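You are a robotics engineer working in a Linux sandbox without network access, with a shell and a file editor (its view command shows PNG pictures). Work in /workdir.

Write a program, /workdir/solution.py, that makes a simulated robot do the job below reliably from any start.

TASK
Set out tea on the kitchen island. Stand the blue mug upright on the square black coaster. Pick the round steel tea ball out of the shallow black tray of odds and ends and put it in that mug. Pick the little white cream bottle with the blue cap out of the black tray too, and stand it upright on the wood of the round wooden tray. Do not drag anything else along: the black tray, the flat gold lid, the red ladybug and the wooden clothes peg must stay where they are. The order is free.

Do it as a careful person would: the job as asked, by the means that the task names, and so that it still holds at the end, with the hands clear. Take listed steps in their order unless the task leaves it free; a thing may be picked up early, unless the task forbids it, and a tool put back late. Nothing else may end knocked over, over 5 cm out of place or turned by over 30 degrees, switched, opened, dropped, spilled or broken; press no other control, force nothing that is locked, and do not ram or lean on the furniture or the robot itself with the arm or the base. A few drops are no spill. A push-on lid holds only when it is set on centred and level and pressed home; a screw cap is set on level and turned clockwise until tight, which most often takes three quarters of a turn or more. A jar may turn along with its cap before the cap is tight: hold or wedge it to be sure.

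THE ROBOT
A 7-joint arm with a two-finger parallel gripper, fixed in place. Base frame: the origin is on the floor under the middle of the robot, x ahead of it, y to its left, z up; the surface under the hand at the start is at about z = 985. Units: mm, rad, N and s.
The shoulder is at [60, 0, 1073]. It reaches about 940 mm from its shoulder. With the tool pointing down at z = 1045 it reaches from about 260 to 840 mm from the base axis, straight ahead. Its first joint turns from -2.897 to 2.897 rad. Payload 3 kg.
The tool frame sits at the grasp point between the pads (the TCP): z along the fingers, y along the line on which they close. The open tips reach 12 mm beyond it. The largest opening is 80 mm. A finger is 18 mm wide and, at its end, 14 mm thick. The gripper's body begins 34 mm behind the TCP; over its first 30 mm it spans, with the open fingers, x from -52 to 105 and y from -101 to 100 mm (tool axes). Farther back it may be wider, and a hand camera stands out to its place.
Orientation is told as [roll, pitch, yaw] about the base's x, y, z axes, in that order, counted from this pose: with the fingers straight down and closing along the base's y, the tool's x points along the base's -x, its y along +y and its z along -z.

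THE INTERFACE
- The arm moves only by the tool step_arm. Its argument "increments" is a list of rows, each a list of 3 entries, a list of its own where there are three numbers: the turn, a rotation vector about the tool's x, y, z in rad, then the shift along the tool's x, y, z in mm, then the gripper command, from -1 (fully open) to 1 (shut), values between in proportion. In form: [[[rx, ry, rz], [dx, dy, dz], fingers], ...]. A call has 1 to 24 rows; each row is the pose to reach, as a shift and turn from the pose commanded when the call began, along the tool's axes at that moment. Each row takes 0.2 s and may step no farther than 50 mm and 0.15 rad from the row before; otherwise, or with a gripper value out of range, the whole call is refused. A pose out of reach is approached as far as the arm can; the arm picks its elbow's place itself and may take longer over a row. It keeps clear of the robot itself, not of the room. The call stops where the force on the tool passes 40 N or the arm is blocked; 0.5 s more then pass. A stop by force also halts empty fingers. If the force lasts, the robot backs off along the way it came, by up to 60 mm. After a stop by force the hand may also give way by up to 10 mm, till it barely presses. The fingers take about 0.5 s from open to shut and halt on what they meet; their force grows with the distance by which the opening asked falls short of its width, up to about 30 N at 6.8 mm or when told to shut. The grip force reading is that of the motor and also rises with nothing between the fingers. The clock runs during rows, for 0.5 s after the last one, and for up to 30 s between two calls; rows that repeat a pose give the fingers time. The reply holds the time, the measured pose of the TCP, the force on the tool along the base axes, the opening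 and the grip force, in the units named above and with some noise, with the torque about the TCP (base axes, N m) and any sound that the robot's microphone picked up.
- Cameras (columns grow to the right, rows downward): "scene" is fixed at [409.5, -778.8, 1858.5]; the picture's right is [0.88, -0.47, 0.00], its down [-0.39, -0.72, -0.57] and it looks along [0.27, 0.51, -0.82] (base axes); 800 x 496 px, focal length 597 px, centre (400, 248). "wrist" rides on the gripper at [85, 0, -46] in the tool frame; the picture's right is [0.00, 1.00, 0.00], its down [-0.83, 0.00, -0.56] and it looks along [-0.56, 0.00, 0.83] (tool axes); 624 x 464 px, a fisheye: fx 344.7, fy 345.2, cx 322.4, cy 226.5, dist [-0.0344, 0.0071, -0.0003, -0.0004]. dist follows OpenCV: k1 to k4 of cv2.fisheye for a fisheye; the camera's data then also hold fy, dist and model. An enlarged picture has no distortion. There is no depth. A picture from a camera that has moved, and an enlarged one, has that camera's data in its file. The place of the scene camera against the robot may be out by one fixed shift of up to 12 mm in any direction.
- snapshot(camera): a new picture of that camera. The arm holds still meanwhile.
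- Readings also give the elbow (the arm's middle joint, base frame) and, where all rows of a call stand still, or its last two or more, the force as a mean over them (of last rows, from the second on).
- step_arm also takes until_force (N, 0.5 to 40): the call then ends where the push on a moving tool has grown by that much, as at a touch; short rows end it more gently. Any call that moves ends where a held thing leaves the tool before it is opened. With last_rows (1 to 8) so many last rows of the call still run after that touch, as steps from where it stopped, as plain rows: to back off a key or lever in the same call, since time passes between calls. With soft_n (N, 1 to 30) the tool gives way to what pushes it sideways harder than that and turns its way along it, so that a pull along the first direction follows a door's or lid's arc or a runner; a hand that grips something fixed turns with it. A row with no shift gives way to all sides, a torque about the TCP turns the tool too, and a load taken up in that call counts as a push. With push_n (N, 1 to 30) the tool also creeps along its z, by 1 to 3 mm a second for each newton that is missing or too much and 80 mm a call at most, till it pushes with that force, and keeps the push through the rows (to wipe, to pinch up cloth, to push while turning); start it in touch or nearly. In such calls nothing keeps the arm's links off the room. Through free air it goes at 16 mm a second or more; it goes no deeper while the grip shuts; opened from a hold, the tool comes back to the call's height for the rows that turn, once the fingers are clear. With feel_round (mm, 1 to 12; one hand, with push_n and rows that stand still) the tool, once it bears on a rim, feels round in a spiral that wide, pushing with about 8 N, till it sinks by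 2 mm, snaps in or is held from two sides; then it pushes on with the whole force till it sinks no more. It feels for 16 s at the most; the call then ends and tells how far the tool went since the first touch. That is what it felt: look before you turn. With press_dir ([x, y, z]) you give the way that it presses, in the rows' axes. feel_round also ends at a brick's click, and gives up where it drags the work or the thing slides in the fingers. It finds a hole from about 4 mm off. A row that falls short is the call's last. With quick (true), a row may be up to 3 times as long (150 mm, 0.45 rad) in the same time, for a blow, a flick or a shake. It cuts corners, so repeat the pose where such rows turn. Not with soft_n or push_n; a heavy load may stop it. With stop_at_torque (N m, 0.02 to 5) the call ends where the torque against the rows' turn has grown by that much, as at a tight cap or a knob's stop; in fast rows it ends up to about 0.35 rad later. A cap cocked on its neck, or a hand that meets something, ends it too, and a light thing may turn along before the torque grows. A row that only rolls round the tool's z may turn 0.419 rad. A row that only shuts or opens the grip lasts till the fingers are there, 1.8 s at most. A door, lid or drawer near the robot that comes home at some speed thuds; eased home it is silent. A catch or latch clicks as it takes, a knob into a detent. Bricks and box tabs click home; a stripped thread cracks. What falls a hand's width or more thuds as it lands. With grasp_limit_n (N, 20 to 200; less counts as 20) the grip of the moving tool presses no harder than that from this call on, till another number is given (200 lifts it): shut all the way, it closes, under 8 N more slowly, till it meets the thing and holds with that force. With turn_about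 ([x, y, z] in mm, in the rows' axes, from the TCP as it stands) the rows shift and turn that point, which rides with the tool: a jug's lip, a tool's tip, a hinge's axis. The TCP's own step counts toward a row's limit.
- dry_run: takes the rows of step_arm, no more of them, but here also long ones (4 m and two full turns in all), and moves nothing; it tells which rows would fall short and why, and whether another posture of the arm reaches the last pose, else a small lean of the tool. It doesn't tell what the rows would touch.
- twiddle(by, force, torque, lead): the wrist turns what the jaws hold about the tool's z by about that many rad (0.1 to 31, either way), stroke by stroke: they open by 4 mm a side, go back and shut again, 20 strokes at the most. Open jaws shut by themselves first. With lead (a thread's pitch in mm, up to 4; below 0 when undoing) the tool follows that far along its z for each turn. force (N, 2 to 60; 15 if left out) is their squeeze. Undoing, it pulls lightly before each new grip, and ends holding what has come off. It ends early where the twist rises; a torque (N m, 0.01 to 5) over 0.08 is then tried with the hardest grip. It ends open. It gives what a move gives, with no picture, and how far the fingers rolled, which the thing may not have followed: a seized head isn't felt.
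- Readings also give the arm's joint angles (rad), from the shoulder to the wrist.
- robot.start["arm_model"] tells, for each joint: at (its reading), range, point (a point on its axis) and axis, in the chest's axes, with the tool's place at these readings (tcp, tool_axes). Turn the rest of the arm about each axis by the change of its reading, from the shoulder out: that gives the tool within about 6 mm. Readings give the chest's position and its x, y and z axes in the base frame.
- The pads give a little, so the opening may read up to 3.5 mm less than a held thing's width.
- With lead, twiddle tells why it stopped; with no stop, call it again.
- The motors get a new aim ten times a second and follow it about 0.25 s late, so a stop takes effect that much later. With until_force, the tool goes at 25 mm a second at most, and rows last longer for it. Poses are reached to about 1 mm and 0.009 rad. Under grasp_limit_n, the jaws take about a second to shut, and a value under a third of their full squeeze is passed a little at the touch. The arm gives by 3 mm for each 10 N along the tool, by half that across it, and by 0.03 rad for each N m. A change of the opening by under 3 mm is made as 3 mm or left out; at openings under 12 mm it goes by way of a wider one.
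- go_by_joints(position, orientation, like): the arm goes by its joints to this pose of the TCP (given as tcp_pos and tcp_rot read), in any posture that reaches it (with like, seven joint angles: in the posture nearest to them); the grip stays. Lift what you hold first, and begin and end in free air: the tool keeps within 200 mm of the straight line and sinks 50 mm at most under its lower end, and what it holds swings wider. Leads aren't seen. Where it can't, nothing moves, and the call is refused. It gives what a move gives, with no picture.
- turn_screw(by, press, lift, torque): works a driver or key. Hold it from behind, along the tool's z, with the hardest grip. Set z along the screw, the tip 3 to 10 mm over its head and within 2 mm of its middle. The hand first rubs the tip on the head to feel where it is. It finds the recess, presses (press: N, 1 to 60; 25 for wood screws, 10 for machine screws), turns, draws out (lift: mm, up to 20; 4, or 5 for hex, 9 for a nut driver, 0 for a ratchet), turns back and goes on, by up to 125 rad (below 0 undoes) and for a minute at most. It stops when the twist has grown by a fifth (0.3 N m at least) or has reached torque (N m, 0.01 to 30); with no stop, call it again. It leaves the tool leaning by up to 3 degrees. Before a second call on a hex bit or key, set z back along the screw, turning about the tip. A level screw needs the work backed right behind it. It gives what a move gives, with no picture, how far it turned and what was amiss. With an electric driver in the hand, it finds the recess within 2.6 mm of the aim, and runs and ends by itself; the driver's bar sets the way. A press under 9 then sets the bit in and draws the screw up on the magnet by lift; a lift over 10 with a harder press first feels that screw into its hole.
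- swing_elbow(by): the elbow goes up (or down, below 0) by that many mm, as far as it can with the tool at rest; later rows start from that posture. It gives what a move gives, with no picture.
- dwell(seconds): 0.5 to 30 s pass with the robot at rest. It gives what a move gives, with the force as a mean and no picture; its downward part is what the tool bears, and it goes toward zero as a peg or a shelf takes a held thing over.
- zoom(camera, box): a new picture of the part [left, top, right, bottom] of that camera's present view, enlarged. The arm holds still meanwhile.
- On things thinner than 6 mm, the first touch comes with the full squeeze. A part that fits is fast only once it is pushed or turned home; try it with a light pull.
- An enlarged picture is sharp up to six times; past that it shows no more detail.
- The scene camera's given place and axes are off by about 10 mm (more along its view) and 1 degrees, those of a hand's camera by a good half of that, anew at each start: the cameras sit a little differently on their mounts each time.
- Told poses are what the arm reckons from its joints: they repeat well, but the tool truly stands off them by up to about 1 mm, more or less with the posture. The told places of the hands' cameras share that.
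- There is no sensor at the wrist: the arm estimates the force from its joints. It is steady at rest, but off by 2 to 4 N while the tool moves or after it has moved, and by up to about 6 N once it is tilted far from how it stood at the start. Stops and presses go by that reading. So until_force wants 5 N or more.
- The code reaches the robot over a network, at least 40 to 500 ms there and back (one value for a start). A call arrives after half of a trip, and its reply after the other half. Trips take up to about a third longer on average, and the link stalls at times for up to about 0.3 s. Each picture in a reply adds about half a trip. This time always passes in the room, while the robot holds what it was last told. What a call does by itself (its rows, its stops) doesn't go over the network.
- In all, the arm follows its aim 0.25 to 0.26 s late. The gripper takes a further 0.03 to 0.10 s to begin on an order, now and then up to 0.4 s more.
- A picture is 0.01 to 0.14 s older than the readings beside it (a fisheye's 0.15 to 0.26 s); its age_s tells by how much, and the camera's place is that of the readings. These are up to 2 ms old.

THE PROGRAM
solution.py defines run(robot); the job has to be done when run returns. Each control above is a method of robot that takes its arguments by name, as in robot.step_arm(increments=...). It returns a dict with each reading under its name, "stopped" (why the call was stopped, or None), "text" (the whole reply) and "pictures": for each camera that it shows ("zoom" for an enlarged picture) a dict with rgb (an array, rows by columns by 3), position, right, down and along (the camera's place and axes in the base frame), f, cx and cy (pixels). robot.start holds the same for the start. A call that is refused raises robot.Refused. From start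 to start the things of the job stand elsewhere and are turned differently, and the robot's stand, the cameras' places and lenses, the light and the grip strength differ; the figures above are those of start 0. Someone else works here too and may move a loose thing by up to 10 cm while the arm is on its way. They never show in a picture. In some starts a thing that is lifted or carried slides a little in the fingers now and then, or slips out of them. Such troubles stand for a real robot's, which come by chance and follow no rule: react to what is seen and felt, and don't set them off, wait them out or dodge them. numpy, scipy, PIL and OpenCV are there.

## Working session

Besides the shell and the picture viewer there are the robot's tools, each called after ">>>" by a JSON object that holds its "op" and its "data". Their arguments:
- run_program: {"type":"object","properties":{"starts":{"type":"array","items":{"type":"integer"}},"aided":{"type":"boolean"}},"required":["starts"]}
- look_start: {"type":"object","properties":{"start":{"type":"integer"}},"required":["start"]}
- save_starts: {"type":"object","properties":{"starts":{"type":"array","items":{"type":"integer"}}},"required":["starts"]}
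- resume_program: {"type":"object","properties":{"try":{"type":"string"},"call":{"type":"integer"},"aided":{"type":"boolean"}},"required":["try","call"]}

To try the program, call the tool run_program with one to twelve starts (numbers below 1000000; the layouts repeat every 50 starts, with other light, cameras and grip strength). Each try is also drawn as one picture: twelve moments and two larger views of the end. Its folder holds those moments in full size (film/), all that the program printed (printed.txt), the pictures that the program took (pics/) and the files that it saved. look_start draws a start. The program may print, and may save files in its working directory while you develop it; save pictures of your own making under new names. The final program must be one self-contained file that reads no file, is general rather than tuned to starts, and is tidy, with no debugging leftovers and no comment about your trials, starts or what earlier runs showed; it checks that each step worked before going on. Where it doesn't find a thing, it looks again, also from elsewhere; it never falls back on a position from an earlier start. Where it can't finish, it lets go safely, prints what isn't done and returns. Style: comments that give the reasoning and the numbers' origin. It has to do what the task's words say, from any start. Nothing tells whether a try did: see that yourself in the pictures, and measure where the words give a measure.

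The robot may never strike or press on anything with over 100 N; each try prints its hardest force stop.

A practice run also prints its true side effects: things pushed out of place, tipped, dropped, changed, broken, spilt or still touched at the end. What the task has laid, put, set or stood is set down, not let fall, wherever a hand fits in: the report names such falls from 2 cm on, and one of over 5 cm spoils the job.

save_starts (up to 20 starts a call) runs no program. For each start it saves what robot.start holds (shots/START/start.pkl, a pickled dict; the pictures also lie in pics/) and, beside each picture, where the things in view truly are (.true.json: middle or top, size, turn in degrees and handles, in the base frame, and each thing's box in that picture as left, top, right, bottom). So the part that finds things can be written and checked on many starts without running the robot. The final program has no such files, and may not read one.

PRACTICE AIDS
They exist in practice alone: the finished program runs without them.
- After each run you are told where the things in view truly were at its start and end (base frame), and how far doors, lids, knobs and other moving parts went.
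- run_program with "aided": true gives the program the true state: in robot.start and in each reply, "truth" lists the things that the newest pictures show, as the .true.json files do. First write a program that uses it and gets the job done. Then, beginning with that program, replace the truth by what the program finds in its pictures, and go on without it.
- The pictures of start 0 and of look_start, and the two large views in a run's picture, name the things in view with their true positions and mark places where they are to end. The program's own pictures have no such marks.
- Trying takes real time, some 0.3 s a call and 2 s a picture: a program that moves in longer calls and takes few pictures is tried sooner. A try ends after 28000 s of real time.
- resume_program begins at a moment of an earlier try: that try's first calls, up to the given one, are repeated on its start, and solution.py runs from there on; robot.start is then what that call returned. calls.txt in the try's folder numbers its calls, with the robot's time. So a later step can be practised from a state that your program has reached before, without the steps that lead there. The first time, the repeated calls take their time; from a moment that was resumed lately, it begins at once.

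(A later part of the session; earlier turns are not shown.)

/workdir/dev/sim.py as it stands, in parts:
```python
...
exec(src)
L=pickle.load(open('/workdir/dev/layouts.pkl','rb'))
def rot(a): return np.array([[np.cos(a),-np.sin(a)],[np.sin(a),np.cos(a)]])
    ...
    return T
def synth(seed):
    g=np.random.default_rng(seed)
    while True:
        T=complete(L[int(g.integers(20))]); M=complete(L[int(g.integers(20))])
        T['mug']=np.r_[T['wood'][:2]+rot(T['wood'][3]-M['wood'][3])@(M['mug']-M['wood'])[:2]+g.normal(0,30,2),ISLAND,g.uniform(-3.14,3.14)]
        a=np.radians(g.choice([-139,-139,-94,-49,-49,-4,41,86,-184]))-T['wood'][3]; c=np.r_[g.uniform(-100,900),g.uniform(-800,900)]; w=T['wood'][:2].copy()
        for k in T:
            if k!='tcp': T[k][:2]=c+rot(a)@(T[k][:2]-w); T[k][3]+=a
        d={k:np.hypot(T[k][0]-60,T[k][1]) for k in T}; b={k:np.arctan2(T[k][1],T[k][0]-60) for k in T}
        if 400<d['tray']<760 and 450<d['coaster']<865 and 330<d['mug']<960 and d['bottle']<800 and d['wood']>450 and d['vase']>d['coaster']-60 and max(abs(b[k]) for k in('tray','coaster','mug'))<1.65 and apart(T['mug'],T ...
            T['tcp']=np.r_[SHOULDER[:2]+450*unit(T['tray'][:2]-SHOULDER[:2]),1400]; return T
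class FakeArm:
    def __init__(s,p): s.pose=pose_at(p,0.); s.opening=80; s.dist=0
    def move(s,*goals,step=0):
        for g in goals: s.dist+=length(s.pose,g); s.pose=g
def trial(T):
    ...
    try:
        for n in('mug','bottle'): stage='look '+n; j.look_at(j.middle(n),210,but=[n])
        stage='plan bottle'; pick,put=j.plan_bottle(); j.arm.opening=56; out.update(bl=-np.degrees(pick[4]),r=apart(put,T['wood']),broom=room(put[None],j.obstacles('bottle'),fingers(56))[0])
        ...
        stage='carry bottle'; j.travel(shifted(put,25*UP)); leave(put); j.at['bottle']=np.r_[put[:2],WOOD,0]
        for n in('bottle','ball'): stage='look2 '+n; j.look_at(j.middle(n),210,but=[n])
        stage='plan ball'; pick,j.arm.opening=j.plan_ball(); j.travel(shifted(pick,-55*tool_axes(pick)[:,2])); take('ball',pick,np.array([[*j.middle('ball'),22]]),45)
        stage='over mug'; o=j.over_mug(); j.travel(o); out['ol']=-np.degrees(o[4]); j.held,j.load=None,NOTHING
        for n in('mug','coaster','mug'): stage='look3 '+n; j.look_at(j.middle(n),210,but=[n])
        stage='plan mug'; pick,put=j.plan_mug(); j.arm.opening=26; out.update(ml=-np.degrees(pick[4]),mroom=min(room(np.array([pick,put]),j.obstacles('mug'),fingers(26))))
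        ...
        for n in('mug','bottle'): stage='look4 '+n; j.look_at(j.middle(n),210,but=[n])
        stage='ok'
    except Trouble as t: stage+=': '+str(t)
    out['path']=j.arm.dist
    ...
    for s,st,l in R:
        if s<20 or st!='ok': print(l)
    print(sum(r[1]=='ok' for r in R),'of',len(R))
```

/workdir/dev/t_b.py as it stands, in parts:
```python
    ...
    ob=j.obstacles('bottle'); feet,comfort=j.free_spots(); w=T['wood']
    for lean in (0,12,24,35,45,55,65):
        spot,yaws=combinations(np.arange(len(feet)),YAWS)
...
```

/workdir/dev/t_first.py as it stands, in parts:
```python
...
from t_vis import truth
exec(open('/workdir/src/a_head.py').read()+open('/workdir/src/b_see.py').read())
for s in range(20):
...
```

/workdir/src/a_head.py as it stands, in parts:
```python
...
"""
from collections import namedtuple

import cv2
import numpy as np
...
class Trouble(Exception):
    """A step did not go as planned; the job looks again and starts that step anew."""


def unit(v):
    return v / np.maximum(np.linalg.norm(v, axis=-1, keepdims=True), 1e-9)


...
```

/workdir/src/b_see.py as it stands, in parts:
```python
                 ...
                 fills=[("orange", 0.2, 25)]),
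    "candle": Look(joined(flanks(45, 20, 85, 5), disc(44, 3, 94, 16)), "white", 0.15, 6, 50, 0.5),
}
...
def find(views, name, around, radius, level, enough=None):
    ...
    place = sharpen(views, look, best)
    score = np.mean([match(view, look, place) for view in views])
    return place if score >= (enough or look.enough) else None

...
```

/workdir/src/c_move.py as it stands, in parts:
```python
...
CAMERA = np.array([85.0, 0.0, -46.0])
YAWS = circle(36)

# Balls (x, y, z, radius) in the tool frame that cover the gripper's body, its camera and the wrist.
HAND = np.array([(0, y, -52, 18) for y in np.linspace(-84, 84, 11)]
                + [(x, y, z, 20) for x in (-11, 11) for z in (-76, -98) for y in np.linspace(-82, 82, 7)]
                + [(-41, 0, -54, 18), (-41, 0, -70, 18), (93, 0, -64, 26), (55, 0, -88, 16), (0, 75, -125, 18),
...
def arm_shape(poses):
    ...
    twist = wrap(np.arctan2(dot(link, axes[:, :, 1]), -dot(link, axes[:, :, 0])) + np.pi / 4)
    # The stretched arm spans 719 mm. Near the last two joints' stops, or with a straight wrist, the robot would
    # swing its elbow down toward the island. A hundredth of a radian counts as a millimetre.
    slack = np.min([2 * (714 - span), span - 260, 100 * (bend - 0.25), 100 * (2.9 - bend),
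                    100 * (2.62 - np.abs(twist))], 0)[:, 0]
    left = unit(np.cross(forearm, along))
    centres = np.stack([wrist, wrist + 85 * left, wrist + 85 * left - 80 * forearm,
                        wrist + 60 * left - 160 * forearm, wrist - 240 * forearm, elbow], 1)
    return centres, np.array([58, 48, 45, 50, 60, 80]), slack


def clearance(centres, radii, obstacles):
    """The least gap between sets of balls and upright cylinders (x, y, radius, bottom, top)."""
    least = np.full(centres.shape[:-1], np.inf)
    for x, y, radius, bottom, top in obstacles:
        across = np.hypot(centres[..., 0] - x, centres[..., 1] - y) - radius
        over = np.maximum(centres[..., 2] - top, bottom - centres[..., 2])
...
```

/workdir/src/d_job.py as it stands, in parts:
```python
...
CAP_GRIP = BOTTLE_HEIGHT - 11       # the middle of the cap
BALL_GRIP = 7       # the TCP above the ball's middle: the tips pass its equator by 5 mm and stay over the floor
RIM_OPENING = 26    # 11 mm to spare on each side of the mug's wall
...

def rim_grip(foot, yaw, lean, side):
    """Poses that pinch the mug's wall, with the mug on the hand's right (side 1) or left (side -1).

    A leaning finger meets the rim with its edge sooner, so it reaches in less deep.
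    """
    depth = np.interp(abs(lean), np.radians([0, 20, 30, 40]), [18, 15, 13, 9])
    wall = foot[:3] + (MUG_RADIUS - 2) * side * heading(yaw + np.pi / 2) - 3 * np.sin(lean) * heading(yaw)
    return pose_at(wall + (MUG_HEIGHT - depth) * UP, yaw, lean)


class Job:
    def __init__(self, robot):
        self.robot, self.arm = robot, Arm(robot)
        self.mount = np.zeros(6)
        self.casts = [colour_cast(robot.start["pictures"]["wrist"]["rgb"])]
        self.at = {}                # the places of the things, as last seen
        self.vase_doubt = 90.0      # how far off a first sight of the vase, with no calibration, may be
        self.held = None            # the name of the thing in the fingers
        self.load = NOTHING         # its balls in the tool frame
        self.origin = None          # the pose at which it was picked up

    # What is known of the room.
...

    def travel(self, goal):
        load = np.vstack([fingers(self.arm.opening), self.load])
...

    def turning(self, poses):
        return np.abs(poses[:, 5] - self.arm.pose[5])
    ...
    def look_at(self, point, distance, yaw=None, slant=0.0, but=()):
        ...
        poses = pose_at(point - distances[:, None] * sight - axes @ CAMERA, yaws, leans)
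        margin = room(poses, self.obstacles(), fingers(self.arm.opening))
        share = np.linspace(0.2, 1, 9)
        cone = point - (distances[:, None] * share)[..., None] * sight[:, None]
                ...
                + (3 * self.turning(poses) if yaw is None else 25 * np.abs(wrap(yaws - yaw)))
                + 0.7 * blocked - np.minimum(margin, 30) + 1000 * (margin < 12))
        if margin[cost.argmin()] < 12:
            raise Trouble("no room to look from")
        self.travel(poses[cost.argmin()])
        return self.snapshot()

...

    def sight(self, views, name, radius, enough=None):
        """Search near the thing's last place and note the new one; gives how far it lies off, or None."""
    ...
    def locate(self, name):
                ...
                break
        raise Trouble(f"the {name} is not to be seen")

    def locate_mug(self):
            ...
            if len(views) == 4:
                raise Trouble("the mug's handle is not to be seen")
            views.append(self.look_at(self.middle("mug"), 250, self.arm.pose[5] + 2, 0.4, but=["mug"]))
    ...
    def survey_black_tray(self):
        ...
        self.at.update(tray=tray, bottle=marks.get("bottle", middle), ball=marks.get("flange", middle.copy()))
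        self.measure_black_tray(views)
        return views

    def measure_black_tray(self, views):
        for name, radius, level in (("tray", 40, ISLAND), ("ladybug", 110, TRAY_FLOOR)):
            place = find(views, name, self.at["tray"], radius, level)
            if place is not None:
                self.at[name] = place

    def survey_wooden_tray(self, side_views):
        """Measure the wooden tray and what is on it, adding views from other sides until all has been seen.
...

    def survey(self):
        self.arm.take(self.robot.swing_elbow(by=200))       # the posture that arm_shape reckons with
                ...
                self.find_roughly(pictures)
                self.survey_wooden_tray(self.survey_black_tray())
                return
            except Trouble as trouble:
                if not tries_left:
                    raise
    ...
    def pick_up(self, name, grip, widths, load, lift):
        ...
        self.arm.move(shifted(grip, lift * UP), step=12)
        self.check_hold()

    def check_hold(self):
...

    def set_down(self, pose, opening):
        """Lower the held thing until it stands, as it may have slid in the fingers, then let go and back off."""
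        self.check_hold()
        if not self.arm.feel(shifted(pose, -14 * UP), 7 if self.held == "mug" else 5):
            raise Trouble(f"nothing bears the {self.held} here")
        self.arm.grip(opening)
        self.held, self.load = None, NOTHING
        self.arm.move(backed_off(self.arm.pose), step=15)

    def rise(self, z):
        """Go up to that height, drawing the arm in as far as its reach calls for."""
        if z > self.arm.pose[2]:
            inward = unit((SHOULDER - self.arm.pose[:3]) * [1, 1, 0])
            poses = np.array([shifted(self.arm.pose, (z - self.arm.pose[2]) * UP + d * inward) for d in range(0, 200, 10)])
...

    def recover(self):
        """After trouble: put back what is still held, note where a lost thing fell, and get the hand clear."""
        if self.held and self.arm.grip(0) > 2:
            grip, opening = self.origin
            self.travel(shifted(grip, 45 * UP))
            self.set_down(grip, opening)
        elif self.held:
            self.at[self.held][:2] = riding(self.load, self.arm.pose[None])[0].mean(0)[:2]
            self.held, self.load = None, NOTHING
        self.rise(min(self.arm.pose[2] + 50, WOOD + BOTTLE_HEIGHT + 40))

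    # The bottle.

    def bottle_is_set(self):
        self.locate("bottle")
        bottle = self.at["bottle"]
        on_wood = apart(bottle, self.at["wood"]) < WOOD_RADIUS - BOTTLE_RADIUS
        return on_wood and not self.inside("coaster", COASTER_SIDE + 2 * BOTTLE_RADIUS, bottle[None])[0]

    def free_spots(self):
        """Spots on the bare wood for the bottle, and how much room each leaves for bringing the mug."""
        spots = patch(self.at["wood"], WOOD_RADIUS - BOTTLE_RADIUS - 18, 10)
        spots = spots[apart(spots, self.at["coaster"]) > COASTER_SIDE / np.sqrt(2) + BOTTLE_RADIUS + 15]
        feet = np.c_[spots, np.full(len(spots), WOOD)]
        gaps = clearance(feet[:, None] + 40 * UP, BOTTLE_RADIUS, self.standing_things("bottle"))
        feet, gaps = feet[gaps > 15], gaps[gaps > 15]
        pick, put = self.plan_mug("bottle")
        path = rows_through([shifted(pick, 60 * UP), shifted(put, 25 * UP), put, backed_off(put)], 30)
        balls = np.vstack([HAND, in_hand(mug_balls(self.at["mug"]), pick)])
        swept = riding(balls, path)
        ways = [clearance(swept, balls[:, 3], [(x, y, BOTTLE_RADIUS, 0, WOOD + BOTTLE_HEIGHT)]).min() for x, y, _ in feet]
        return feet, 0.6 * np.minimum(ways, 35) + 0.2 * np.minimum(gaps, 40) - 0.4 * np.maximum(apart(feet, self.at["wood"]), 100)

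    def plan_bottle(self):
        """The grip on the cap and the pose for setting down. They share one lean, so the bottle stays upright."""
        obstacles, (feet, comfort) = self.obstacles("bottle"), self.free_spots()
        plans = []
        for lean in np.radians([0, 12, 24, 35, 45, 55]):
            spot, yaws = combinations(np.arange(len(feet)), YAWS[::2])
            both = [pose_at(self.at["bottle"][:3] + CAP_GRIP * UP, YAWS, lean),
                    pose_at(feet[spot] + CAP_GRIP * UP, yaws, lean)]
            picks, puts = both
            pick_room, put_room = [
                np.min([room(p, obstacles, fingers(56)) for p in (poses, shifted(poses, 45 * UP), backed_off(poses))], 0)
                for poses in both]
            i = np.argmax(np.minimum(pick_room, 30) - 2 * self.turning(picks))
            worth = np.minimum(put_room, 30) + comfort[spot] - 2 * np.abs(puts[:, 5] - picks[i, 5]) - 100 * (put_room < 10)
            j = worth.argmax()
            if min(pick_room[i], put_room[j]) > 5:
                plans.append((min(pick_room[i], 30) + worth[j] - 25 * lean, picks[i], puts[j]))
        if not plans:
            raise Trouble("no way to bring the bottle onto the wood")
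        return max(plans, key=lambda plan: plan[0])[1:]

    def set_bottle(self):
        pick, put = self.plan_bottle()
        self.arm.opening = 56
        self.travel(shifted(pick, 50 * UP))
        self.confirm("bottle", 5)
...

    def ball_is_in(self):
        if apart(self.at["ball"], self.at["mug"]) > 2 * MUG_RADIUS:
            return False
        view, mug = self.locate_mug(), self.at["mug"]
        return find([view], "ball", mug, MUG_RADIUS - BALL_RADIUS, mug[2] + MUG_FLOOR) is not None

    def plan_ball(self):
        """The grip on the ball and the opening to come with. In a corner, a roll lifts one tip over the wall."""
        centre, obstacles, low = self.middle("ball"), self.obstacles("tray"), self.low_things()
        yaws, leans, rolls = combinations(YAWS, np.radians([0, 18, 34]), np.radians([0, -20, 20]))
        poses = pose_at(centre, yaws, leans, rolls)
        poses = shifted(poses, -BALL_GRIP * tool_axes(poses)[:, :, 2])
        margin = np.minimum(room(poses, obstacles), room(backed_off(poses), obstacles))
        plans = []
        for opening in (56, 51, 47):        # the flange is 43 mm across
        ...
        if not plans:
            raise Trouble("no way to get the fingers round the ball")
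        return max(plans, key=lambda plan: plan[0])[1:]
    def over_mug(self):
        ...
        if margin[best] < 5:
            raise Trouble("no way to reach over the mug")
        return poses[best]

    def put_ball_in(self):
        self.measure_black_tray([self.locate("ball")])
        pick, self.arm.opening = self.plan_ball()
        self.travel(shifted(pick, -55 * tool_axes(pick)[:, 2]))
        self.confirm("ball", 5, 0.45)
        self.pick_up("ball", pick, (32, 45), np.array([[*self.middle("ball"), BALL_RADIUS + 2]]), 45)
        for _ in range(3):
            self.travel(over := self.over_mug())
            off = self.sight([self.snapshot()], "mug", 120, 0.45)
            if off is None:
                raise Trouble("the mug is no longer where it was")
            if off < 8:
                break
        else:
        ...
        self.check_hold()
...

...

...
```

```bash
cd /workdir && python - <<'E'
def sub(path, pairs):
    s=open(path).read()
    for a,b in pairs:
        assert s.count(a)==1,(path,a,s.count(a))
        s=s.replace(a,b)
    open(path,'w').write(s)
def cut(path,a,b,new):
    s=open(path).read(); i=s.index(a); j=s.index(b,i) if b else len(s); open(path,'w').write(s[:i]+new+s[j:])

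sub('src/a_head.py',[('''    """A step did not go as planned; the job looks again and starts that step anew."""
''','''    """A step did not go as planned; the job looks again and starts that step anew."""


class Stuck(Trouble):
    """A step has no way, or its thing is not to be seen: it has to wait till the other steps are done."""
''')])
sub('src/b_see.py',[('''    score = np.mean([match(view, look, place) for view in views])
''','''    score = max(match(view, look, place) for view in views)     # other things may hide it in some views
'''),('''"white", 0.15, 6, 50, 0.5),''','''"white", 0.15, 6, 50, 0.7),''')])
sub('src/z_dev.py',[("sc = np.mean([match","sc = max([match")])
sub('src/c_move.py',[('''YAWS = circle(36)
''','''YAWS = circle(36)

# The mast on the robot's stand and the box on its top (x, y, radius, bottom, top), measured in scene pictures.
MAST = [(-150, 180, 40, 0, 1430), (-120, 180, 110, 1420, 1650)]
'''),
('''    # The stretched arm spans 719 mm. Near the last two joints' stops, or with a straight wrist, the robot would
    # swing its elbow down toward the island. A hundredth of a radian counts as a millimetre.
    slack = np.min([2 * (714 - span), span - 260, 100 * (bend - 0.25), 100 * (2.9 - bend),
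                    100 * (2.62 - np.abs(twist))], 0)[:, 0]
    left = unit(np.cross(forearm, along))
    centres = np.stack([wrist, wrist + 85 * left, wrist + 85 * left - 80 * forearm,
                        wrist + 60 * left - 160 * forearm, wrist - 240 * forearm, elbow], 1)
    return centres, np.array([58, 48, 45, 50, 60, 80]), slack
''','''    left = unit(np.cross(forearm, along))
    centres = np.stack([wrist, wrist + 85 * left, wrist + 85 * left - 80 * forearm,
                        wrist + 60 * left - 160 * forearm, wrist - 240 * forearm, elbow], 1)
    radii = np.array([58, 48, 45, 50, 60, 80])
    # The stretched arm spans 719 mm. Near the last two joints' stops, or with a straight wrist, the robot would
    # swing its elbow down toward the island; a hundredth of a radian counts as a millimetre. It dodges its own
    # mast by itself, which gains it some 45 mm.
    slack = np.min([2 * (714 - span), span - 260, 100 * (bend - 0.25), 100 * (2.9 - bend),
                    100 * (2.62 - np.abs(twist)), 2 * (clearance(centres, radii, MAST)[:, None] + 45)], 0)
    return centres, radii, slack[:, 0]
''')])

D='src/d_job.py'
cut(D,'def rim_grip(','class Job:','''def rim_grip(foot, yaw, lean, side):
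    """Poses that pinch the mug's wall, with the mug on the hand's right (side 1) or left (side -1).

    A leaning finger meets the rim with its edge sooner, so it reaches in less deep.
    """
    depth = np.interp(abs(lean), np.radians([0, 20, 30, 40, 52]), [18, 15, 13, 9, 4])
    wall = foot[..., :3] + (MUG_RADIUS - 2) * side * heading(yaw + np.pi / 2) - 3 * np.sin(lean) * heading(yaw)
    return pose_at(wall + (MUG_HEIGHT - depth) * UP, yaw, lean)


def room_to_grip(poses, lift, obstacles, opening):
    """The least margin at the poses, with the thing lifted, and with the hand backed off."""
    stages = poses, shifted(poses, lift * UP), backed_off(poses)
    return np.min([room(stage, obstacles, fingers(opening)) for stage in stages], 0)


''')
cut(D,'    def travel(self, goal):','    def turning(','''    def travel(self, *goals):
        """Go to the first of the goals to which there is a way."""
        load = np.vstack([fingers(self.arm.opening), self.load])
        for goal in goals:
            way = route(self.arm.pose, goal, self.obstacles(self.held), load, self.held in ("bottle", "mug"))
            if way is not None:
                return self.arm.move(*way, step=30 if self.held else 45)
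        raise Stuck("no free way for the arm")

    def withdraw(self):
        """Take the hand well clear of everything."""
        bearings, yaws = combinations(np.linspace(-1.4, 1.4, 15), YAWS)
        poses = pose_at(SHOULDER + 400 * heading(bearings) + 200 * UP, yaws)
        worth = np.minimum(room(poses, self.obstacles()), 100) - 0.05 * length(self.arm.pose, poses)
        self.travel(poses[worth.argmax()])

''')
sub(D,[('''                + 0.7 * blocked - np.minimum(margin, 30) + 1000 * (margin < 12))
        if margin[cost.argmin()] < 12:
            raise Trouble("no room to look from")
        self.travel(poses[cost.argmin()])
''','''                + 0.7 * blocked - np.minimum(margin, 30))
        order = np.argsort(cost)
        self.travel(*poses[order[margin[order] >= 12][:50:10]])
'''),
('''margin = room(poses, self.obstacles(), fingers(self.arm.opening))
        share''','''margin = room(poses, self.obstacles(self.held), np.vstack([fingers(self.arm.opening), self.load]))
        share'''),
('''raise Trouble(f"the {name} is not to be seen")''','''raise Stuck(f"the {name} is not to be seen")'''),
('''raise Trouble("the mug's handle is not to be seen")''','''raise Stuck("the mug's handle is not to be seen")'''),
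('''        self.measure_black_tray(views)
        return views

    def measure_black_tray(self, views):
        for name, radius, level in (("tray", 40, ISLAND), ("ladybug", 110, TRAY_FLOOR)):
            place = find(views, name, self.at["tray"], radius, level)
            if place is not None:
                self.at[name] = place
''','''        self.note(views, "tray", tray, 40, ISLAND)
        self.note(views, "ladybug", tray, 110, TRAY_FLOOR)
'''),
('''    def sight(self, views, name, radius, enough=None):''','''    def note(self, views, name, around, radius, level):
        """Keep the thing's place if it is found."""
        place = find(views, name, around, radius, level)
        if place is not None:
            self.at[name] = place
        return place is not None

    def sight(self, views, name, radius, enough=None):'''),
('''                self.survey_wooden_tray(self.survey_black_tray())
''','''                self.survey_black_tray()
                self.survey_wooden_tray()
                self.locate_mug()
'''),
])
cut(D,'    def survey_wooden_tray(','    def survey(self):','''    def survey_wooden_tray(self):
        """Measure the wooden tray and what is on it, adding views from other sides until all has been seen.

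        The first view is from far and low, as the hand may not come near the flowers before the vase is known,
        and from above they hide it.
        """
        views, yaw = [], None
        for _ in range(7):
            if self.vase_doubt:
                views.append(self.look_at(self.middle("vase"), 430, yaw, 0.9, but=["vase"]))
            else:
                views.append(self.look_at(self.at.get("wood", self.at["vase"])[:3] + 40 * UP, 340, yaw, 0.45))
            yaw = self.arm.pose[5] + 1.3
            if not self.note(views, "vase", self.at["vase"], 40 + self.vase_doubt, WOOD):
                continue
            self.vase_doubt = 0.0
            if not self.note(views, "wood", self.at["vase"], WOOD_RADIUS - 30, ISLAND):
                continue
            self.note(views, "candle", self.at["wood"], WOOD_RADIUS - 30, WOOD)
            self.note(views[-1:], "coaster", self.at["wood"], WOOD_RADIUS + 100, self.level)
            if len(views) >= 3 and {"candle", "coaster"} <= self.at.keys():
                return
        if missing := {"wood", "coaster"} - self.at.keys():
            raise Trouble(f"not to be seen: {', '.join(sorted(missing))}")

''')
cut(D,'    def set_down(','    def rise(','''    def set_down(self, pose, opening):
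        """Lower the held thing until it stands, as it may have slid in the fingers, and let go."""
        self.check_hold()
        if not self.arm.feel(shifted(pose, -14 * UP), 7 if self.held == "mug" else 5):
            raise Trouble(f"nothing bears the {self.held} here")
        self.let_go(opening)

    def let_go(self, opening):
        self.arm.grip(opening)
        self.held, self.load = None, NOTHING
        self.arm.move(backed_off(self.arm.pose), step=15)

''')
cut(D,'    def recover(self):','    # The bottle.','''    def recover(self):
        """After trouble: put back what is still held, note where a lost thing fell, and get the hand clear."""
        if self.held and self.arm.grip(0) > 2:
            grip, opening = self.origin
            with suppress(Trouble):         # with no way back, it is set down right here
                self.travel(shifted(grip, 35 * UP))
            with suppress(Trouble):
                self.arm.feel(shifted(self.arm.pose, (grip[2] - 14 - self.arm.pose[2]) * UP), 6)
            self.note_load()
            self.let_go(opening)
        elif self.held:
            self.note_load()
            self.held, self.load = None, NOTHING
        self.rise(min(self.arm.pose[2] + 50, WOOD + BOTTLE_HEIGHT + 40))

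    def note_load(self):
        self.at[self.held][:2] = riding(self.load, self.arm.pose[None])[0].mean(0)[:2]

    def first_carriable(self, name, plans, balls):
        """The best of the plans (worth, grip, pose to set down at) along which the thing can be carried."""
        for _, pick, put in sorted(plans, key=lambda plan: -plan[0]):
            if route(shifted(pick, 40 * UP), shifted(put, 25 * UP), self.obstacles(name), in_hand(balls, pick), True):
                return pick, put
        raise Stuck(f"no way to bring the {name} to its place")

''')
cut(D,'    def free_spots(self):','    def set_bottle(','''    def free_spots(self):
        """Spots on the bare wood for the bottle, and their worth: well inside, and out of the mug's way."""
        spots = patch(self.at["wood"], WOOD_RADIUS - BOTTLE_RADIUS - 18, 10)
        spots = spots[apart(spots, self.at["coaster"]) > COASTER_SIDE / np.sqrt(2) + BOTTLE_RADIUS + 15]
        feet = np.c_[spots, np.full(len(spots), WOOD)]
        gaps = clearance(feet[:, None] + 40 * UP, BOTTLE_RADIUS, self.standing_things("bottle"))
        feet, gaps = feet[gaps > 15], gaps[gaps > 15]
        worth = 0.2 * np.minimum(gaps, 40) - 0.4 * np.maximum(apart(feet, self.at["wood"]), 100)
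        with suppress(Stuck):
            pick, put = self.plan_mug("bottle")
            path = rows_through([shifted(pick, 60 * UP), shifted(put, 25 * UP), put, backed_off(put)], 30)
            balls = np.vstack([HAND, in_hand(mug_balls(self.at["mug"]), pick)])
            for index, (x, y, _) in enumerate(feet):
                gap = clearance(riding(balls, path), balls[:, 3], [(x, y, BOTTLE_RADIUS, 0, WOOD + BOTTLE_HEIGHT)])
                worth[index] += 0.6 * min(gap.min(), 35)
        return feet, worth

    def plan_bottle(self):
        """The grip on the cap and the pose for setting down. They share one lean, so the bottle stays upright."""
        obstacles, (feet, comfort) = self.obstacles("bottle"), self.free_spots()
        spot, yaws = combinations(np.arange(len(feet)), YAWS[::2])
        plans = []
        for lean in np.radians([0, 12, 24, 35, 45, 55]):
            picks = pose_at(self.at["bottle"][:3] + CAP_GRIP * UP, YAWS, lean)
            puts = pose_at(feet[spot] + CAP_GRIP * UP, yaws, lean)
            pick_room, put_room = (room_to_grip(poses, 45, obstacles, CAP_OPENING) for poses in (picks, puts))
            i = np.argmax(np.minimum(pick_room, 30) - 2 * self.turning(picks))
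            worth = np.minimum(put_room, 30) + comfort[spot] - 2 * np.abs(puts[:, 5] - picks[i, 5])
            j = np.argmax(worth - 100 * (put_room < 10))
            if min(pick_room[i], put_room[j]) > 5:
                plans.append((min(pick_room[i], 30) + worth[j] - 25 * lean, picks[i], puts[j]))
        return self.first_carriable("bottle", plans, bottle_balls(self.at["bottle"]))

''')
sub(D,[("self.arm.opening = 56\n","self.arm.opening = CAP_OPENING\n"),
('''BALL_GRIP = 7 ''','''CAP_OPENING = 56                    # 20 mm to spare on each side of the cap
BALL_GRIP = 7 '''),
('''raise Trouble("no way to get the fingers round the ball")''','''raise Stuck("no way to get the fingers round the ball")'''),
('''raise Trouble("no way to reach over the mug")''','''raise Stuck("no way to reach over the mug")''')])
cut(D,'    def ball_is_in(self):','    def plan_ball(','''    def ball_is_in(self):
        """Deep in the mug the ball is dim, but nothing else there is round like it, so less of a match will do."""
        last, view = self.at["mug"], self.locate_mug()
        if apart(self.at["ball"], last) < MUG_RADIUS:
            mug = self.at["mug"]
            for _ in range(3):
                if find([view], "ball", mug, MUG_RADIUS - BALL_RADIUS, mug[2] + MUG_FLOOR, 0.47) is not None:
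                    self.at["ball"][:2] = mug[:2]
                    return True
                view = self.look_at(self.middle("mug"), 250, self.arm.pose[5] + 2, but=["mug"])
        self.locate("ball")
        return apart(self.at["ball"], self.at["mug"]) < MUG_RADIUS

''')
cut(D,'    def put_ball_in(self):','        self.check_hold()\n        # The fingers fit','''    def put_ball_in(self):
        self.over_mug()         # is there a way at all?
        pick, self.arm.opening = self.plan_ball()
        self.travel(shifted(pick, -55 * tool_axes(pick)[:, 2]))
        self.confirm("ball", 5, 0.45)
        self.pick_up("ball", pick, (32, 45), np.array([[*self.middle("ball"), BALL_RADIUS + 2]]), 45)
        for _ in range(4):      # the mug may have been moved meanwhile; the ball hides a part of its rim
            self.travel(over := self.over_mug())
            off = self.sight([self.snapshot()], "mug", 40, 0.45)
            if off is not None and off < 8:
                break
            self.locate_mug()
        else:
            raise Trouble("the mug does not stay put")
''')
cut(D,'    def mug_is_set(self):',None,'''    def mug_is_set(self):
        if apart(self.at["mug"], self.at["coaster"]) > 2 * MUG_RADIUS:
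            return False
        self.locate("mug")
        for turn in (0, 1.5, 1.5):      # under the mug only the coaster's near half shows, and only from the side
            view = self.look_at(self.middle("coaster"), 280, self.arm.pose[5] + turn, 0.6, but=["mug"])
            if self.sight([view], "coaster", 60, 0.4) is not None:
                break
        else:
            self.locate("coaster")
        return apart(self.at["mug"], self.at["coaster"]) < 10

    def plan_mug(self, *but):
        """The grip on the rim and the pose for setting down. They share lean and side, but not the yaw."""
        mug, obstacles = self.at["mug"], self.obstacles("mug", *but)
        goal = self.at["coaster"][:3] + COASTER_THICKNESS * UP
        handle_there = goal + 70 * heading(mug[3] + YAWS - YAWS[:, None]) + 50 * UP     # [pick's yaw, put's yaw]
        handle_room = clearance(handle_there[:, :, None], 12, self.standing_things("mug", *but))
        plans = []
        for side, lean in zip(*combinations([1, -1], np.radians([0, 10, 20, 27, 34, 40, 46, 52, -10, -20, -30]))):
            # Held by one side of its rim, the mug hangs with its foot some 3 mm toward that side.
            picks = rim_grip(mug, YAWS, lean, side)
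            puts = rim_grip(goal - 3 * side * heading(YAWS + np.pi / 2), YAWS, lean, side)
            pick_room = room_to_grip(picks, 55, obstacles, RIM_OPENING)
            put_room = room_to_grip(puts, 25, obstacles, RIM_OPENING)
            # The outer finger needs a good 30 degrees between itself and the handle.
            pick_room = np.minimum(pick_room, 100 * (np.abs(wrap(YAWS + side * np.pi / 2 - mug[3])) - 0.55))
            margin = np.minimum(np.minimum(pick_room[:, None], put_room), handle_room)
            # Past 40 degrees the grip gets shallow; that is only for a mug that can't be reached otherwise.
            worth = (np.minimum(margin, 28) + 0.03 * (np.minimum(pick_room, 50)[:, None] + np.minimum(put_room, 50))
                     - 12 * abs(lean) - 150 * max(lean - 0.7, 0) - 1.5 * np.abs(picks[:, None, 5] - puts[:, 5]))
            i, j = np.unravel_index(worth.argmax(), worth.shape)
            if margin[i, j] > 2:
                plans.append((worth[i, j], picks[i], puts[j]))
        return self.first_carriable("mug", plans, mug_balls(mug))

    def set_mug(self):
        if apart(self.at["mug"], self.at["coaster"]) > 2 * MUG_RADIUS:
            self.locate("coaster")
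        self.locate_mug()
        pick, put = self.plan_mug()
        holds_ball = apart(self.at["ball"], self.at["mug"]) < MUG_RADIUS
        self.arm.opening = RIM_OPENING
        self.travel(backed_off(pick))
        self.confirm("mug", 8)
        self.pick_up("mug", pick, (2, 11), mug_balls(self.at["mug"]), 35)
        self.travel(shifted(put, 22 * UP))
        self.set_down(put, RIM_OPENING)
        self.at["mug"] = np.r_[self.at["coaster"][:3] + COASTER_THICKNESS * UP, self.at["mug"][3] + put[5] - pick[5]]

    # The whole.

    def achieve(self, is_done, act):
        """Look, and act until a look shows the step done. A slip or a moved thing only costs another try."""
        for _ in range(12):
            try:
                if is_done():
                    return True
                act()
            except (Trouble, self.robot.Refused) as trouble:
                print(f"Trouble: {trouble}")
                self.recover()
                if isinstance(trouble, Stuck):
                    break
        return False


def run(robot):
    job = Job(robot)
    steps = {"the bottle on the wooden tray": (job.bottle_is_set, job.set_bottle),
             "the tea ball in the mug": (job.ball_is_in, job.put_ball_in),
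             "the mug on the coaster": (job.mug_is_set, job.set_mug)}
    done = dict.fromkeys(steps, False)
    try:
        job.survey()
        # A later round checks that all still holds, and takes up what had no way before the others were done.
        for later in (False, True, True):
            for what, (is_done, act) in steps.items():
                done[what] = job.achieve(is_done, act)
            if later and all(done.values()):
                break
    except (Trouble, robot.Refused) as trouble:
        print(f"Stopping: {trouble}")
    with suppress(Trouble, robot.Refused):
        if job.held:
            job.recover()
        job.withdraw()
    undone = [what for what in steps if not done[what]]
    print(f"Not done: {'; '.join(undone)}." if undone else "Tea is set out.")
''')
sub('src/a_head.py',[("from collections import namedtuple\n","from collections import namedtuple\nfrom contextlib import suppress\n")])
E
```

```text
(no output)
```

```bash
cd /workdir && cat > dev/ed.py <<'E'
def sub(path, pairs):
    path='/workdir/src/'+path; s=open(path).read()
    for a,b in pairs:
        assert s.count(a)==1,(path,a,s.count(a))
        s=s.replace(a,b)
    open(path,'w').write(s)
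def cut(path,a,b,new):
    path='/workdir/src/'+path; s=open(path).read(); i=s.index(a); j=s.index(b,i) if b else len(s); open(path,'w').write(s[:i]+new+s[j:])
E
python - <<'E'
import sys; sys.path.insert(0,'/workdir/dev')
from ed import *
D='d_job.py'
cut(D,'    def ball_is_in(self):','    def plan_ball(','''    def ball_is_in(self):
        """Deep in the mug the ball is dim, so less of a match will do there; an empty mug gives under 0.4."""
        view, mug = self.locate_mug(), self.at["mug"]
        if self.ball_rides or apart(self.at["ball"], mug) < MUG_RADIUS:
            self.at["ball"][:2] = mug[:2]
            for _ in range(3):
                if find([view], "ball", mug, MUG_RADIUS - BALL_RADIUS, mug[2] + MUG_FLOOR, 0.47) is not None:
                    self.ball_rides = True
                    return True
                view = self.look_at(self.middle("mug"), 250, self.arm.pose[5] + 2, but=["mug"])
        self.locate("ball")
        self.ball_rides = apart(self.at["ball"], mug) < MUG_RADIUS
        return self.ball_rides

''')
sub(D,[('''        holds_ball = apart(self.at["ball"], self.at["mug"]) < MUG_RADIUS
''',''),('''        self.held, self.load = None, NOTHING
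        self.at["ball"][:2] = self.at["mug"][:2]
''','''        self.held, self.load, self.ball_rides = None, NOTHING, True
'''),('''        self.origin = None          # the pose at which it was picked up
''','''        self.origin = None          # the pose and the opening with which it was picked up
        self.ball_rides = False     # whether the ball has gone into the mug, and so goes where that goes
''')])
s=open('/workdir/dev/sim.py').read()
s=s.replace("400<d['tray']<760","330<d['tray']<760").replace("for k in('tray','coaster','mug'))<1.65","for k in('tray','coaster','mug'))<1.62")
s=s.replace("""        for n in('bottle','ball'): stage='look2 '+n; j.look_at(j.middle(n),210,but=[n])
        stage='plan ball'; pick,j.arm.opening=j.plan_ball(); j.travel(shifted(pick,-55*tool_axes(pick)[:,2])); take('ball',pick,np.array([[*j.middle('ball'),22]]),45)
        stage='over mug'; o=j.over_mug(); j.travel(o); out['ol']=-np.degrees(o[4]); j.held,j.load=None,NOTHING
""","""        def ball():
            nonlocal stage
            for n in('mug','ball'): stage='look2 '+n; j.look_at(j.middle(n),210,but=[n])
            stage='over mug'; j.over_mug()
            stage='plan ball'; pick,j.arm.opening=j.plan_ball(); j.travel(shifted(pick,-55*tool_axes(pick)[:,2])); take('ball',pick,np.array([[*j.middle('ball'),22]]),45)
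            stage='over mug'; o=j.over_mug(); j.travel(o); out['ol']=-np.degrees(o[4]); j.held,j.load=None,NOTHING
        j.look_at(j.middle('bottle'),210,but=['bottle'])
        try: ball()
        except Stuck: out['late']=1
""").replace("""        stage='ok'
""","""        stage='look coaster'; j.look_at(j.middle('coaster'),280,j.arm.pose[5],0.6,but=['mug'])
        if 'late' in out: ball()
        stage='withdraw'; j.withdraw()
        stage='ok'
""").replace("""        for n in('mug','bottle'): stage='look '+n;""","""        j.vase_doubt=90; keep=j.at; j.at={n:keep[n] for n in('lid','vase','mug')}; ahead=np.arctan2(*(j.middle('lid')-SHOULDER)[1::-1])
        stage='survey'; j.look_at(j.middle('lid'),340,ahead-np.pi/2)
        for q,sl in enumerate((.4,.1,.4)): j.look_at(T['tray'][:3]+50*UP,250,ahead+q*np.pi/2,sl)
        j.at.update({n:keep[n] for n in('tray','bottle')}); stage='vase'; j.look_at(j.middle('vase'),430,None,.9,but=['vase']); out['vz']=j.arm.pose[2]; j.at=keep; j.vase_doubt=0
        for _ in range(2): stage='wood'; j.look_at(T['wood'][:3]+40*UP,340,j.arm.pose[5]+1.3,.45)
        for n in('mug','bottle'): stage='look '+n;""").replace("if s<20 or st!='ok'","if s<20 or st!='ok' or 'late' in l")
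open('/workdir/dev/sim.py','w').write(s)
E
OMP_NUM_THREADS=1 python dev/sim.py 0 130
```

```text
0 ok yaw -49 d co 775 mug 830 vz 1396 bl 0 r 117 broom 35 ol 25 ml 34 mroom 34 path 8304 cpu 7.7
1 ok yaw -4 d co 719 mug 853 vz 1380 bl 0 r 108 broom 29 ol 30 ml 34 mroom 26 path 10154 cpu 7.8
2 ok yaw 41 d co 604 mug 613 vz 1396 bl 0 r 108 broom 29 ol 0 ml 40 mroom 29 path 7483 cpu 7.6
3 ok yaw 41 d co 722 mug 774 vz 1396 bl 0 r 112 broom 31 ol 10 ml 40 mroom 32 path 8538 cpu 7.6
4 ok yaw -4 d co 629 mug 771 vz 1380 bl 0 r 108 broom 29 ol 10 ml 40 mroom 32 path 7890 cpu 7.6
5 ok yaw 41 d co 725 mug 756 vz 1396 bl 0 r 108 broom 29 ol 5 ml 40 mroom 28 path 9687 cpu 7.8
6 ok yaw 41 d co 610 mug 606 vz 1396 bl 0 r 108 broom 29 ol 0 ml 40 mroom 34 path 8439 cpu 7.8
7 ok yaw -4 d co 577 mug 585 vz 1380 bl 0 r 112 broom 30 ol 0 ml 40 mroom 42 path 7873 cpu 7.6
8 ok yaw 41 d co 648 mug 639 vz 1396 bl 0 r 122 broom 32 ol 0 ml 10 mroom 30 path 8238 cpu 7.1
9 ok yaw 41 d co 582 mug 882 vz 1396 bl 0 r 126 broom 30 ol 40 ml 40 mroom 28 path 11061 cpu 7.6
10 ok yaw 41 d co 845 mug 888 vz 1337 bl 24 r 95 broom 36 ol 40 ml 40 mroom 29 path 8145 cpu 7.9
11 ok yaw -4 d co 708 mug 699 vz 1396 bl 0 r 108 broom 29 ol 0 ml 40 mroom 37 path 8737 cpu 7.4
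12 ok yaw -4 d co 553 mug 818 vz 1380 bl 0 r 108 broom 29 ol 20 ml 34 mroom 27 path 10173 cpu 7.6
13 ok yaw 41 d co 674 mug 749 vz 1380 bl 0 r 108 broom 29 ol 5 ml 34 mroom 28 path 8993 cpu 7.5
14 ok yaw -49 d co 697 mug 468 vz 1380 bl 35 r 98 broom 46 ol 0 ml 34 mroom 36 path 9212 cpu 7.4
15 ok yaw 41 d co 721 mug 684 vz 1380 bl 0 r 108 broom 29 ol 0 ml 40 mroom 28 path 7093 cpu 7.4
16 ok yaw -139 d co 592 mug 341 vz 1380 bl 24 r 117 broom 21 ol 0 ml 40 mroom 23 path 10299 cpu 7.6
17 ok yaw -4 d co 554 mug 799 vz 1380 bl 0 r 108 broom 29 ol 15 ml 34 mroom 27 path 9330 cpu 7.3
18 ok yaw -4 d co 683 mug 898 vz 1380 bl 0 r 122 broom 25 ol 45 ml 40 mroom 17 path 10317 cpu 7.5
19 ok yaw -4 d co 587 mug 894 vz 1380 bl 0 r 120 broom 30 ol 40 ml 40 mroom 38 path 9593 cpu 7.5
24 plan mug: no way to bring the mug to its place yaw -94 d co 833 mug 551 vz 1380 bl 45 r 124 broom 31 ol 0 path 7358 cpu 6.1
27 plan mug: no way to bring the mug to its place yaw -4 d co 636 mug 931 vz 1396 bl 0 r 108 broom 29 late 1 path 6515 cpu 5.4
51 plan mug: no way to bring the mug to its place yaw 86 d co 607 mug 960 vz 1380 bl 0 r 108 broom 32 late 1 path 6465 cpu 5.7
61 plan mug: no way to bring the mug to its place yaw -49 d co 864 mug 960 vz 1353 bl 24 r 92 broom 31 late 1 path 7006 cpu 6.0
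63 plan mug: no way to bring the mug to its place yaw -4 d co 780 mug 947 vz 1396 bl 12 r 103 broom 31 late 1 path 7595 cpu 5.4
78 plan mug: no way to bring the mug to its place yaw 41 d co 677 mug 948 vz 1380 bl 0 r 108 broom 29 late 1 path 6462 cpu 5.7
82 plan mug: no way to bring the mug to its place yaw -49 d co 698 mug 937 vz 1380 bl 0 r 114 broom 32 late 1 path 7298 cpu 5.6
102 plan mug: no way to bring the mug to its place yaw -49 d co 655 mug 944 vz 1380 bl 0 r 114 broom 32 late 1 path 6741 cpu 5.6
103 plan mug: no way to bring the mug to its place yaw -4 d co 616 mug 943 vz 1380 bl 0 r 108 broom 29 late 1 path 7175 cpu 5.6
105 plan mug: no way to bring the mug to its place yaw -49 d co 748 mug 930 vz 1396 bl 12 r 102 broom 31 late 1 path 6197 cpu 5.5
107 plan bottle: no way to bring the bottle to its place yaw -49 d co 853 mug 521 vz 1396 path 2706 cpu 3.4
119 of 130
```

```bash
cd /workdir/dev && python - <<'E'
from sim import *
np.set_printoptions(suppress=True,precision=0)
for s in range(20):
    T=L[s]; a=T['wood'][3]+np.radians(4); R=rot(-a)
    print(s,'face %.0f'%np.degrees(-a),'base',R@(-T['wood'][:2]),'mug',R@(T['mug']-T['wood'])[:2],'tray',R@(T['tray']-T['wood'])[:2],'coaster',R@(T['coaster']-T['wood'])[:2])
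E
```

```text
0 face 45 base [-748. -431.] mug [ 124. -410.] tray [-131. -401.] coaster [  16. -105.]
1 face -0 base [-631. -522.] mug [ 282. -507.] tray [-131. -401.] coaster [  15. -105.]
2 face -45 base [-507. -431.] mug [ 125. -307.] tray [-132. -401.] coaster [  14. -105.]
3 face -45 base [-582. -525.] mug [ 202. -347.] tray [-132. -400.] coaster [  14. -105.]
4 face -0 base [-581. -434.] mug [ 248. -381.] tray [-131. -401.] coaster [  15. -105.]
5 face -45 base [-581. -530.] mug [ 214. -504.] tray [-132. -400.] coaster [  15. -104.]
6 face -45 base [-513. -431.] mug [ 130. -562.] tray [-132. -400.] coaster [  15. -104.]
7 face -0 base [-581. -318.] mug [  20. -540.] tray [-131. -401.] coaster [  15. -105.]
8 face -45 base [-668. -331.] mug [ -13. -557.] tray [-131. -401.] coaster [-54. -67.]
9 face -45 base [-631. -308.] mug [ 292. -405.] tray [-132. -400.] coaster [-72. -83.]
10 face -45 base [-787. -431.] mug [ 131. -327.] tray [-131. -401.] coaster [  16. -105.]
11 face -0 base [-581. -567.] mug [ 177. -610.] tray [-131. -401.] coaster [  15. -105.]
12 face -0 base [-581. -243.] mug [ 237. -551.] tray [-131. -401.] coaster [  15. -105.]
13 face -45 base [-682. -223.] mug [  77. -487.] tray [-132. -400.] coaster [  15. -104.]
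14 face 45 base [  18. -843.] mug [ 300. -399.] tray [-132. -401.] coaster [  14. -105.]
15 face -45 base [-631. -455.] mug [  80. -355.] tray [-132. -400.] coaster [  15. -104.]
16 face 135 base [ 602. -381.] mug [ 263. -507.] tray [-131. -401.] coaster [  15. -105.]
17 face -0 base [-581. -244.] mug [ 261. -408.] tray [-131. -401.] coaster [  15. -105.]
18 face -0 base [-670. -381.] mug [ 287. -413.] tray [-131. -401.] coaster [  15. -105.]
19 face -0 base [-631. -138.] mug [ 264. -457.] tray [-131. -401.] coaster [  15. -105.]
```

```bash
cd /workdir/dev && python - <<'E'
s=open('sim.py').read()
i=s.index('def synth'); j=s.index('class FakeArm')
s=s[:i]+'''def synth(seed):
    g=np.random.default_rng(seed); side=g.choice(3)
    while True:
        T=complete(L[int(g.choice([0,1,2,3,8,9]))]); a=T['wood'][3]+np.radians(4); w=T['wood'][:2].copy()
        for k in T:
            if k!='tcp': T[k][:2]=rot(-a)@(T[k][:2]-w); T[k][3]-=a
        T['mug']=np.r_[g.uniform(-30,330),g.uniform(-620,-290),ISLAND,g.uniform(-3.14,3.14)]
        base,face=[((g.uniform(-790,-507),g.uniform(-600,-100)),0),((g.uniform(-350,350),g.uniform(-950,-840)),90),((g.uniform(600,780),g.uniform(-600,-100)),180)][side]
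        f=np.radians(face+g.choice([-45,0,45]))
        for k in T:
            if k!='tcp': T[k][:2]=rot(-f)@(T[k][:2]-base); T[k][3]-=f
        d={k:np.hypot(T[k][0]-60,T[k][1]) for k in T}; b={k:np.arctan2(T[k][1],T[k][0]-60) for k in T}
        if 330<d['tray']<800 and d['wood']<900 and 300<d['mug']<915 and max(abs(b[k]) for k in('tray','wood','mug'))<1.62 and apart(T['mug'],T['tray'])>190 and apart(T['mug'],T['wood'])>290:
            T['tcp']=np.r_[SHOULDER[:2]+450*unit(T['tray'][:2]-SHOULDER[:2]),1400]; return T
'''+s[j:]
s=s.replace("if s<20 or st!='ok' or 'late' in l","if st!='ok' or 'late' in l or len(R)<25")
open('sim.py','w').write(s)
E
OMP_NUM_THREADS=1 python sim.py 20 160
```

```text
71 plan bottle: no way to bring the bottle to its place yaw 176 d co 791 mug 531 vz 1396 path 3972 cpu 3.4
73 carry bottle: no free way for the arm yaw 176 d co 689 mug 518 vz 1396 bl 55 r 117 broom 37 path 4047 cpu 4.4
138 of 140
```

```bash
cd /workdir/dev && sed -i 's/(0,12,24,35,45,55,65)/(0,12,24,35,45,55,65,75,-65,-80)/' t_b.py && python t_b.py 71 73
```

```text
71 {'wood': array([ 707., -581.]), 'vase': array([ 637., -571.]), 'coaster': array([ 692., -476.]), 'mug': array([ 547., -212.]), 'bottle': array([ 755., -190.])}
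0 pick 78 put -176 [116.  58.] comfort -27 only25 -149
12 pick 80 put -78 [116.  58.] comfort -27 only25 -63
24 pick 79 put -43 [116.  58.] comfort -27 only25 -30
35 pick 79 put -22 [-74. -95.] comfort -30 only25 -19
45 pick 65 put -3 [-84. -96.] comfort -33 only25 -0
55 pick 47 put 12 [-74. -95.] comfort -30 only25 17
65 pick 29 put 23 [-84. -96.] comfort -33 only25 31
75 pick 10 put 14 [-75. -75.] comfort -14 only25 15
-65 pick 61 put 23 [-84. -96.] comfort -33 only25 31
-80 pick 44 put 31 [-74. -95.] comfort -30 only25 33
73 {'wood': array([ 651., -272.]), 'vase': array([ 581., -262.]), 'coaster': array([ 723., -188.]), 'mug': array([486., 295.]), 'bottle': array([700., 119.])}
0 pick 81 put -21 [  28. -118.] comfort -35 only25 -18
12 pick 80 put -11 [  28. -118.] comfort -35 only25 -8
24 pick 79 put 3 [  28. -118.] comfort -35 only25 3
35 pick 76 put 16 [  28. -118.] comfort -35 only25 16
45 pick 60 put 27 [ 42. 123.] comfort -23 only25 28
55 pick 43 put 44 [ 42. 123.] comfort -23 only25 45
65 pick 26 put 43 [ 22. 122.] comfort -22 only25 51
75 pick 10 put 39 [ 42. 123.] comfort -23 only25 39
-65 pick 61 put 40 [ 12. 121.] comfort -22 only25 40
-80 pick 44 put 50 [  28. -118.] comfort -35 only25 57
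```

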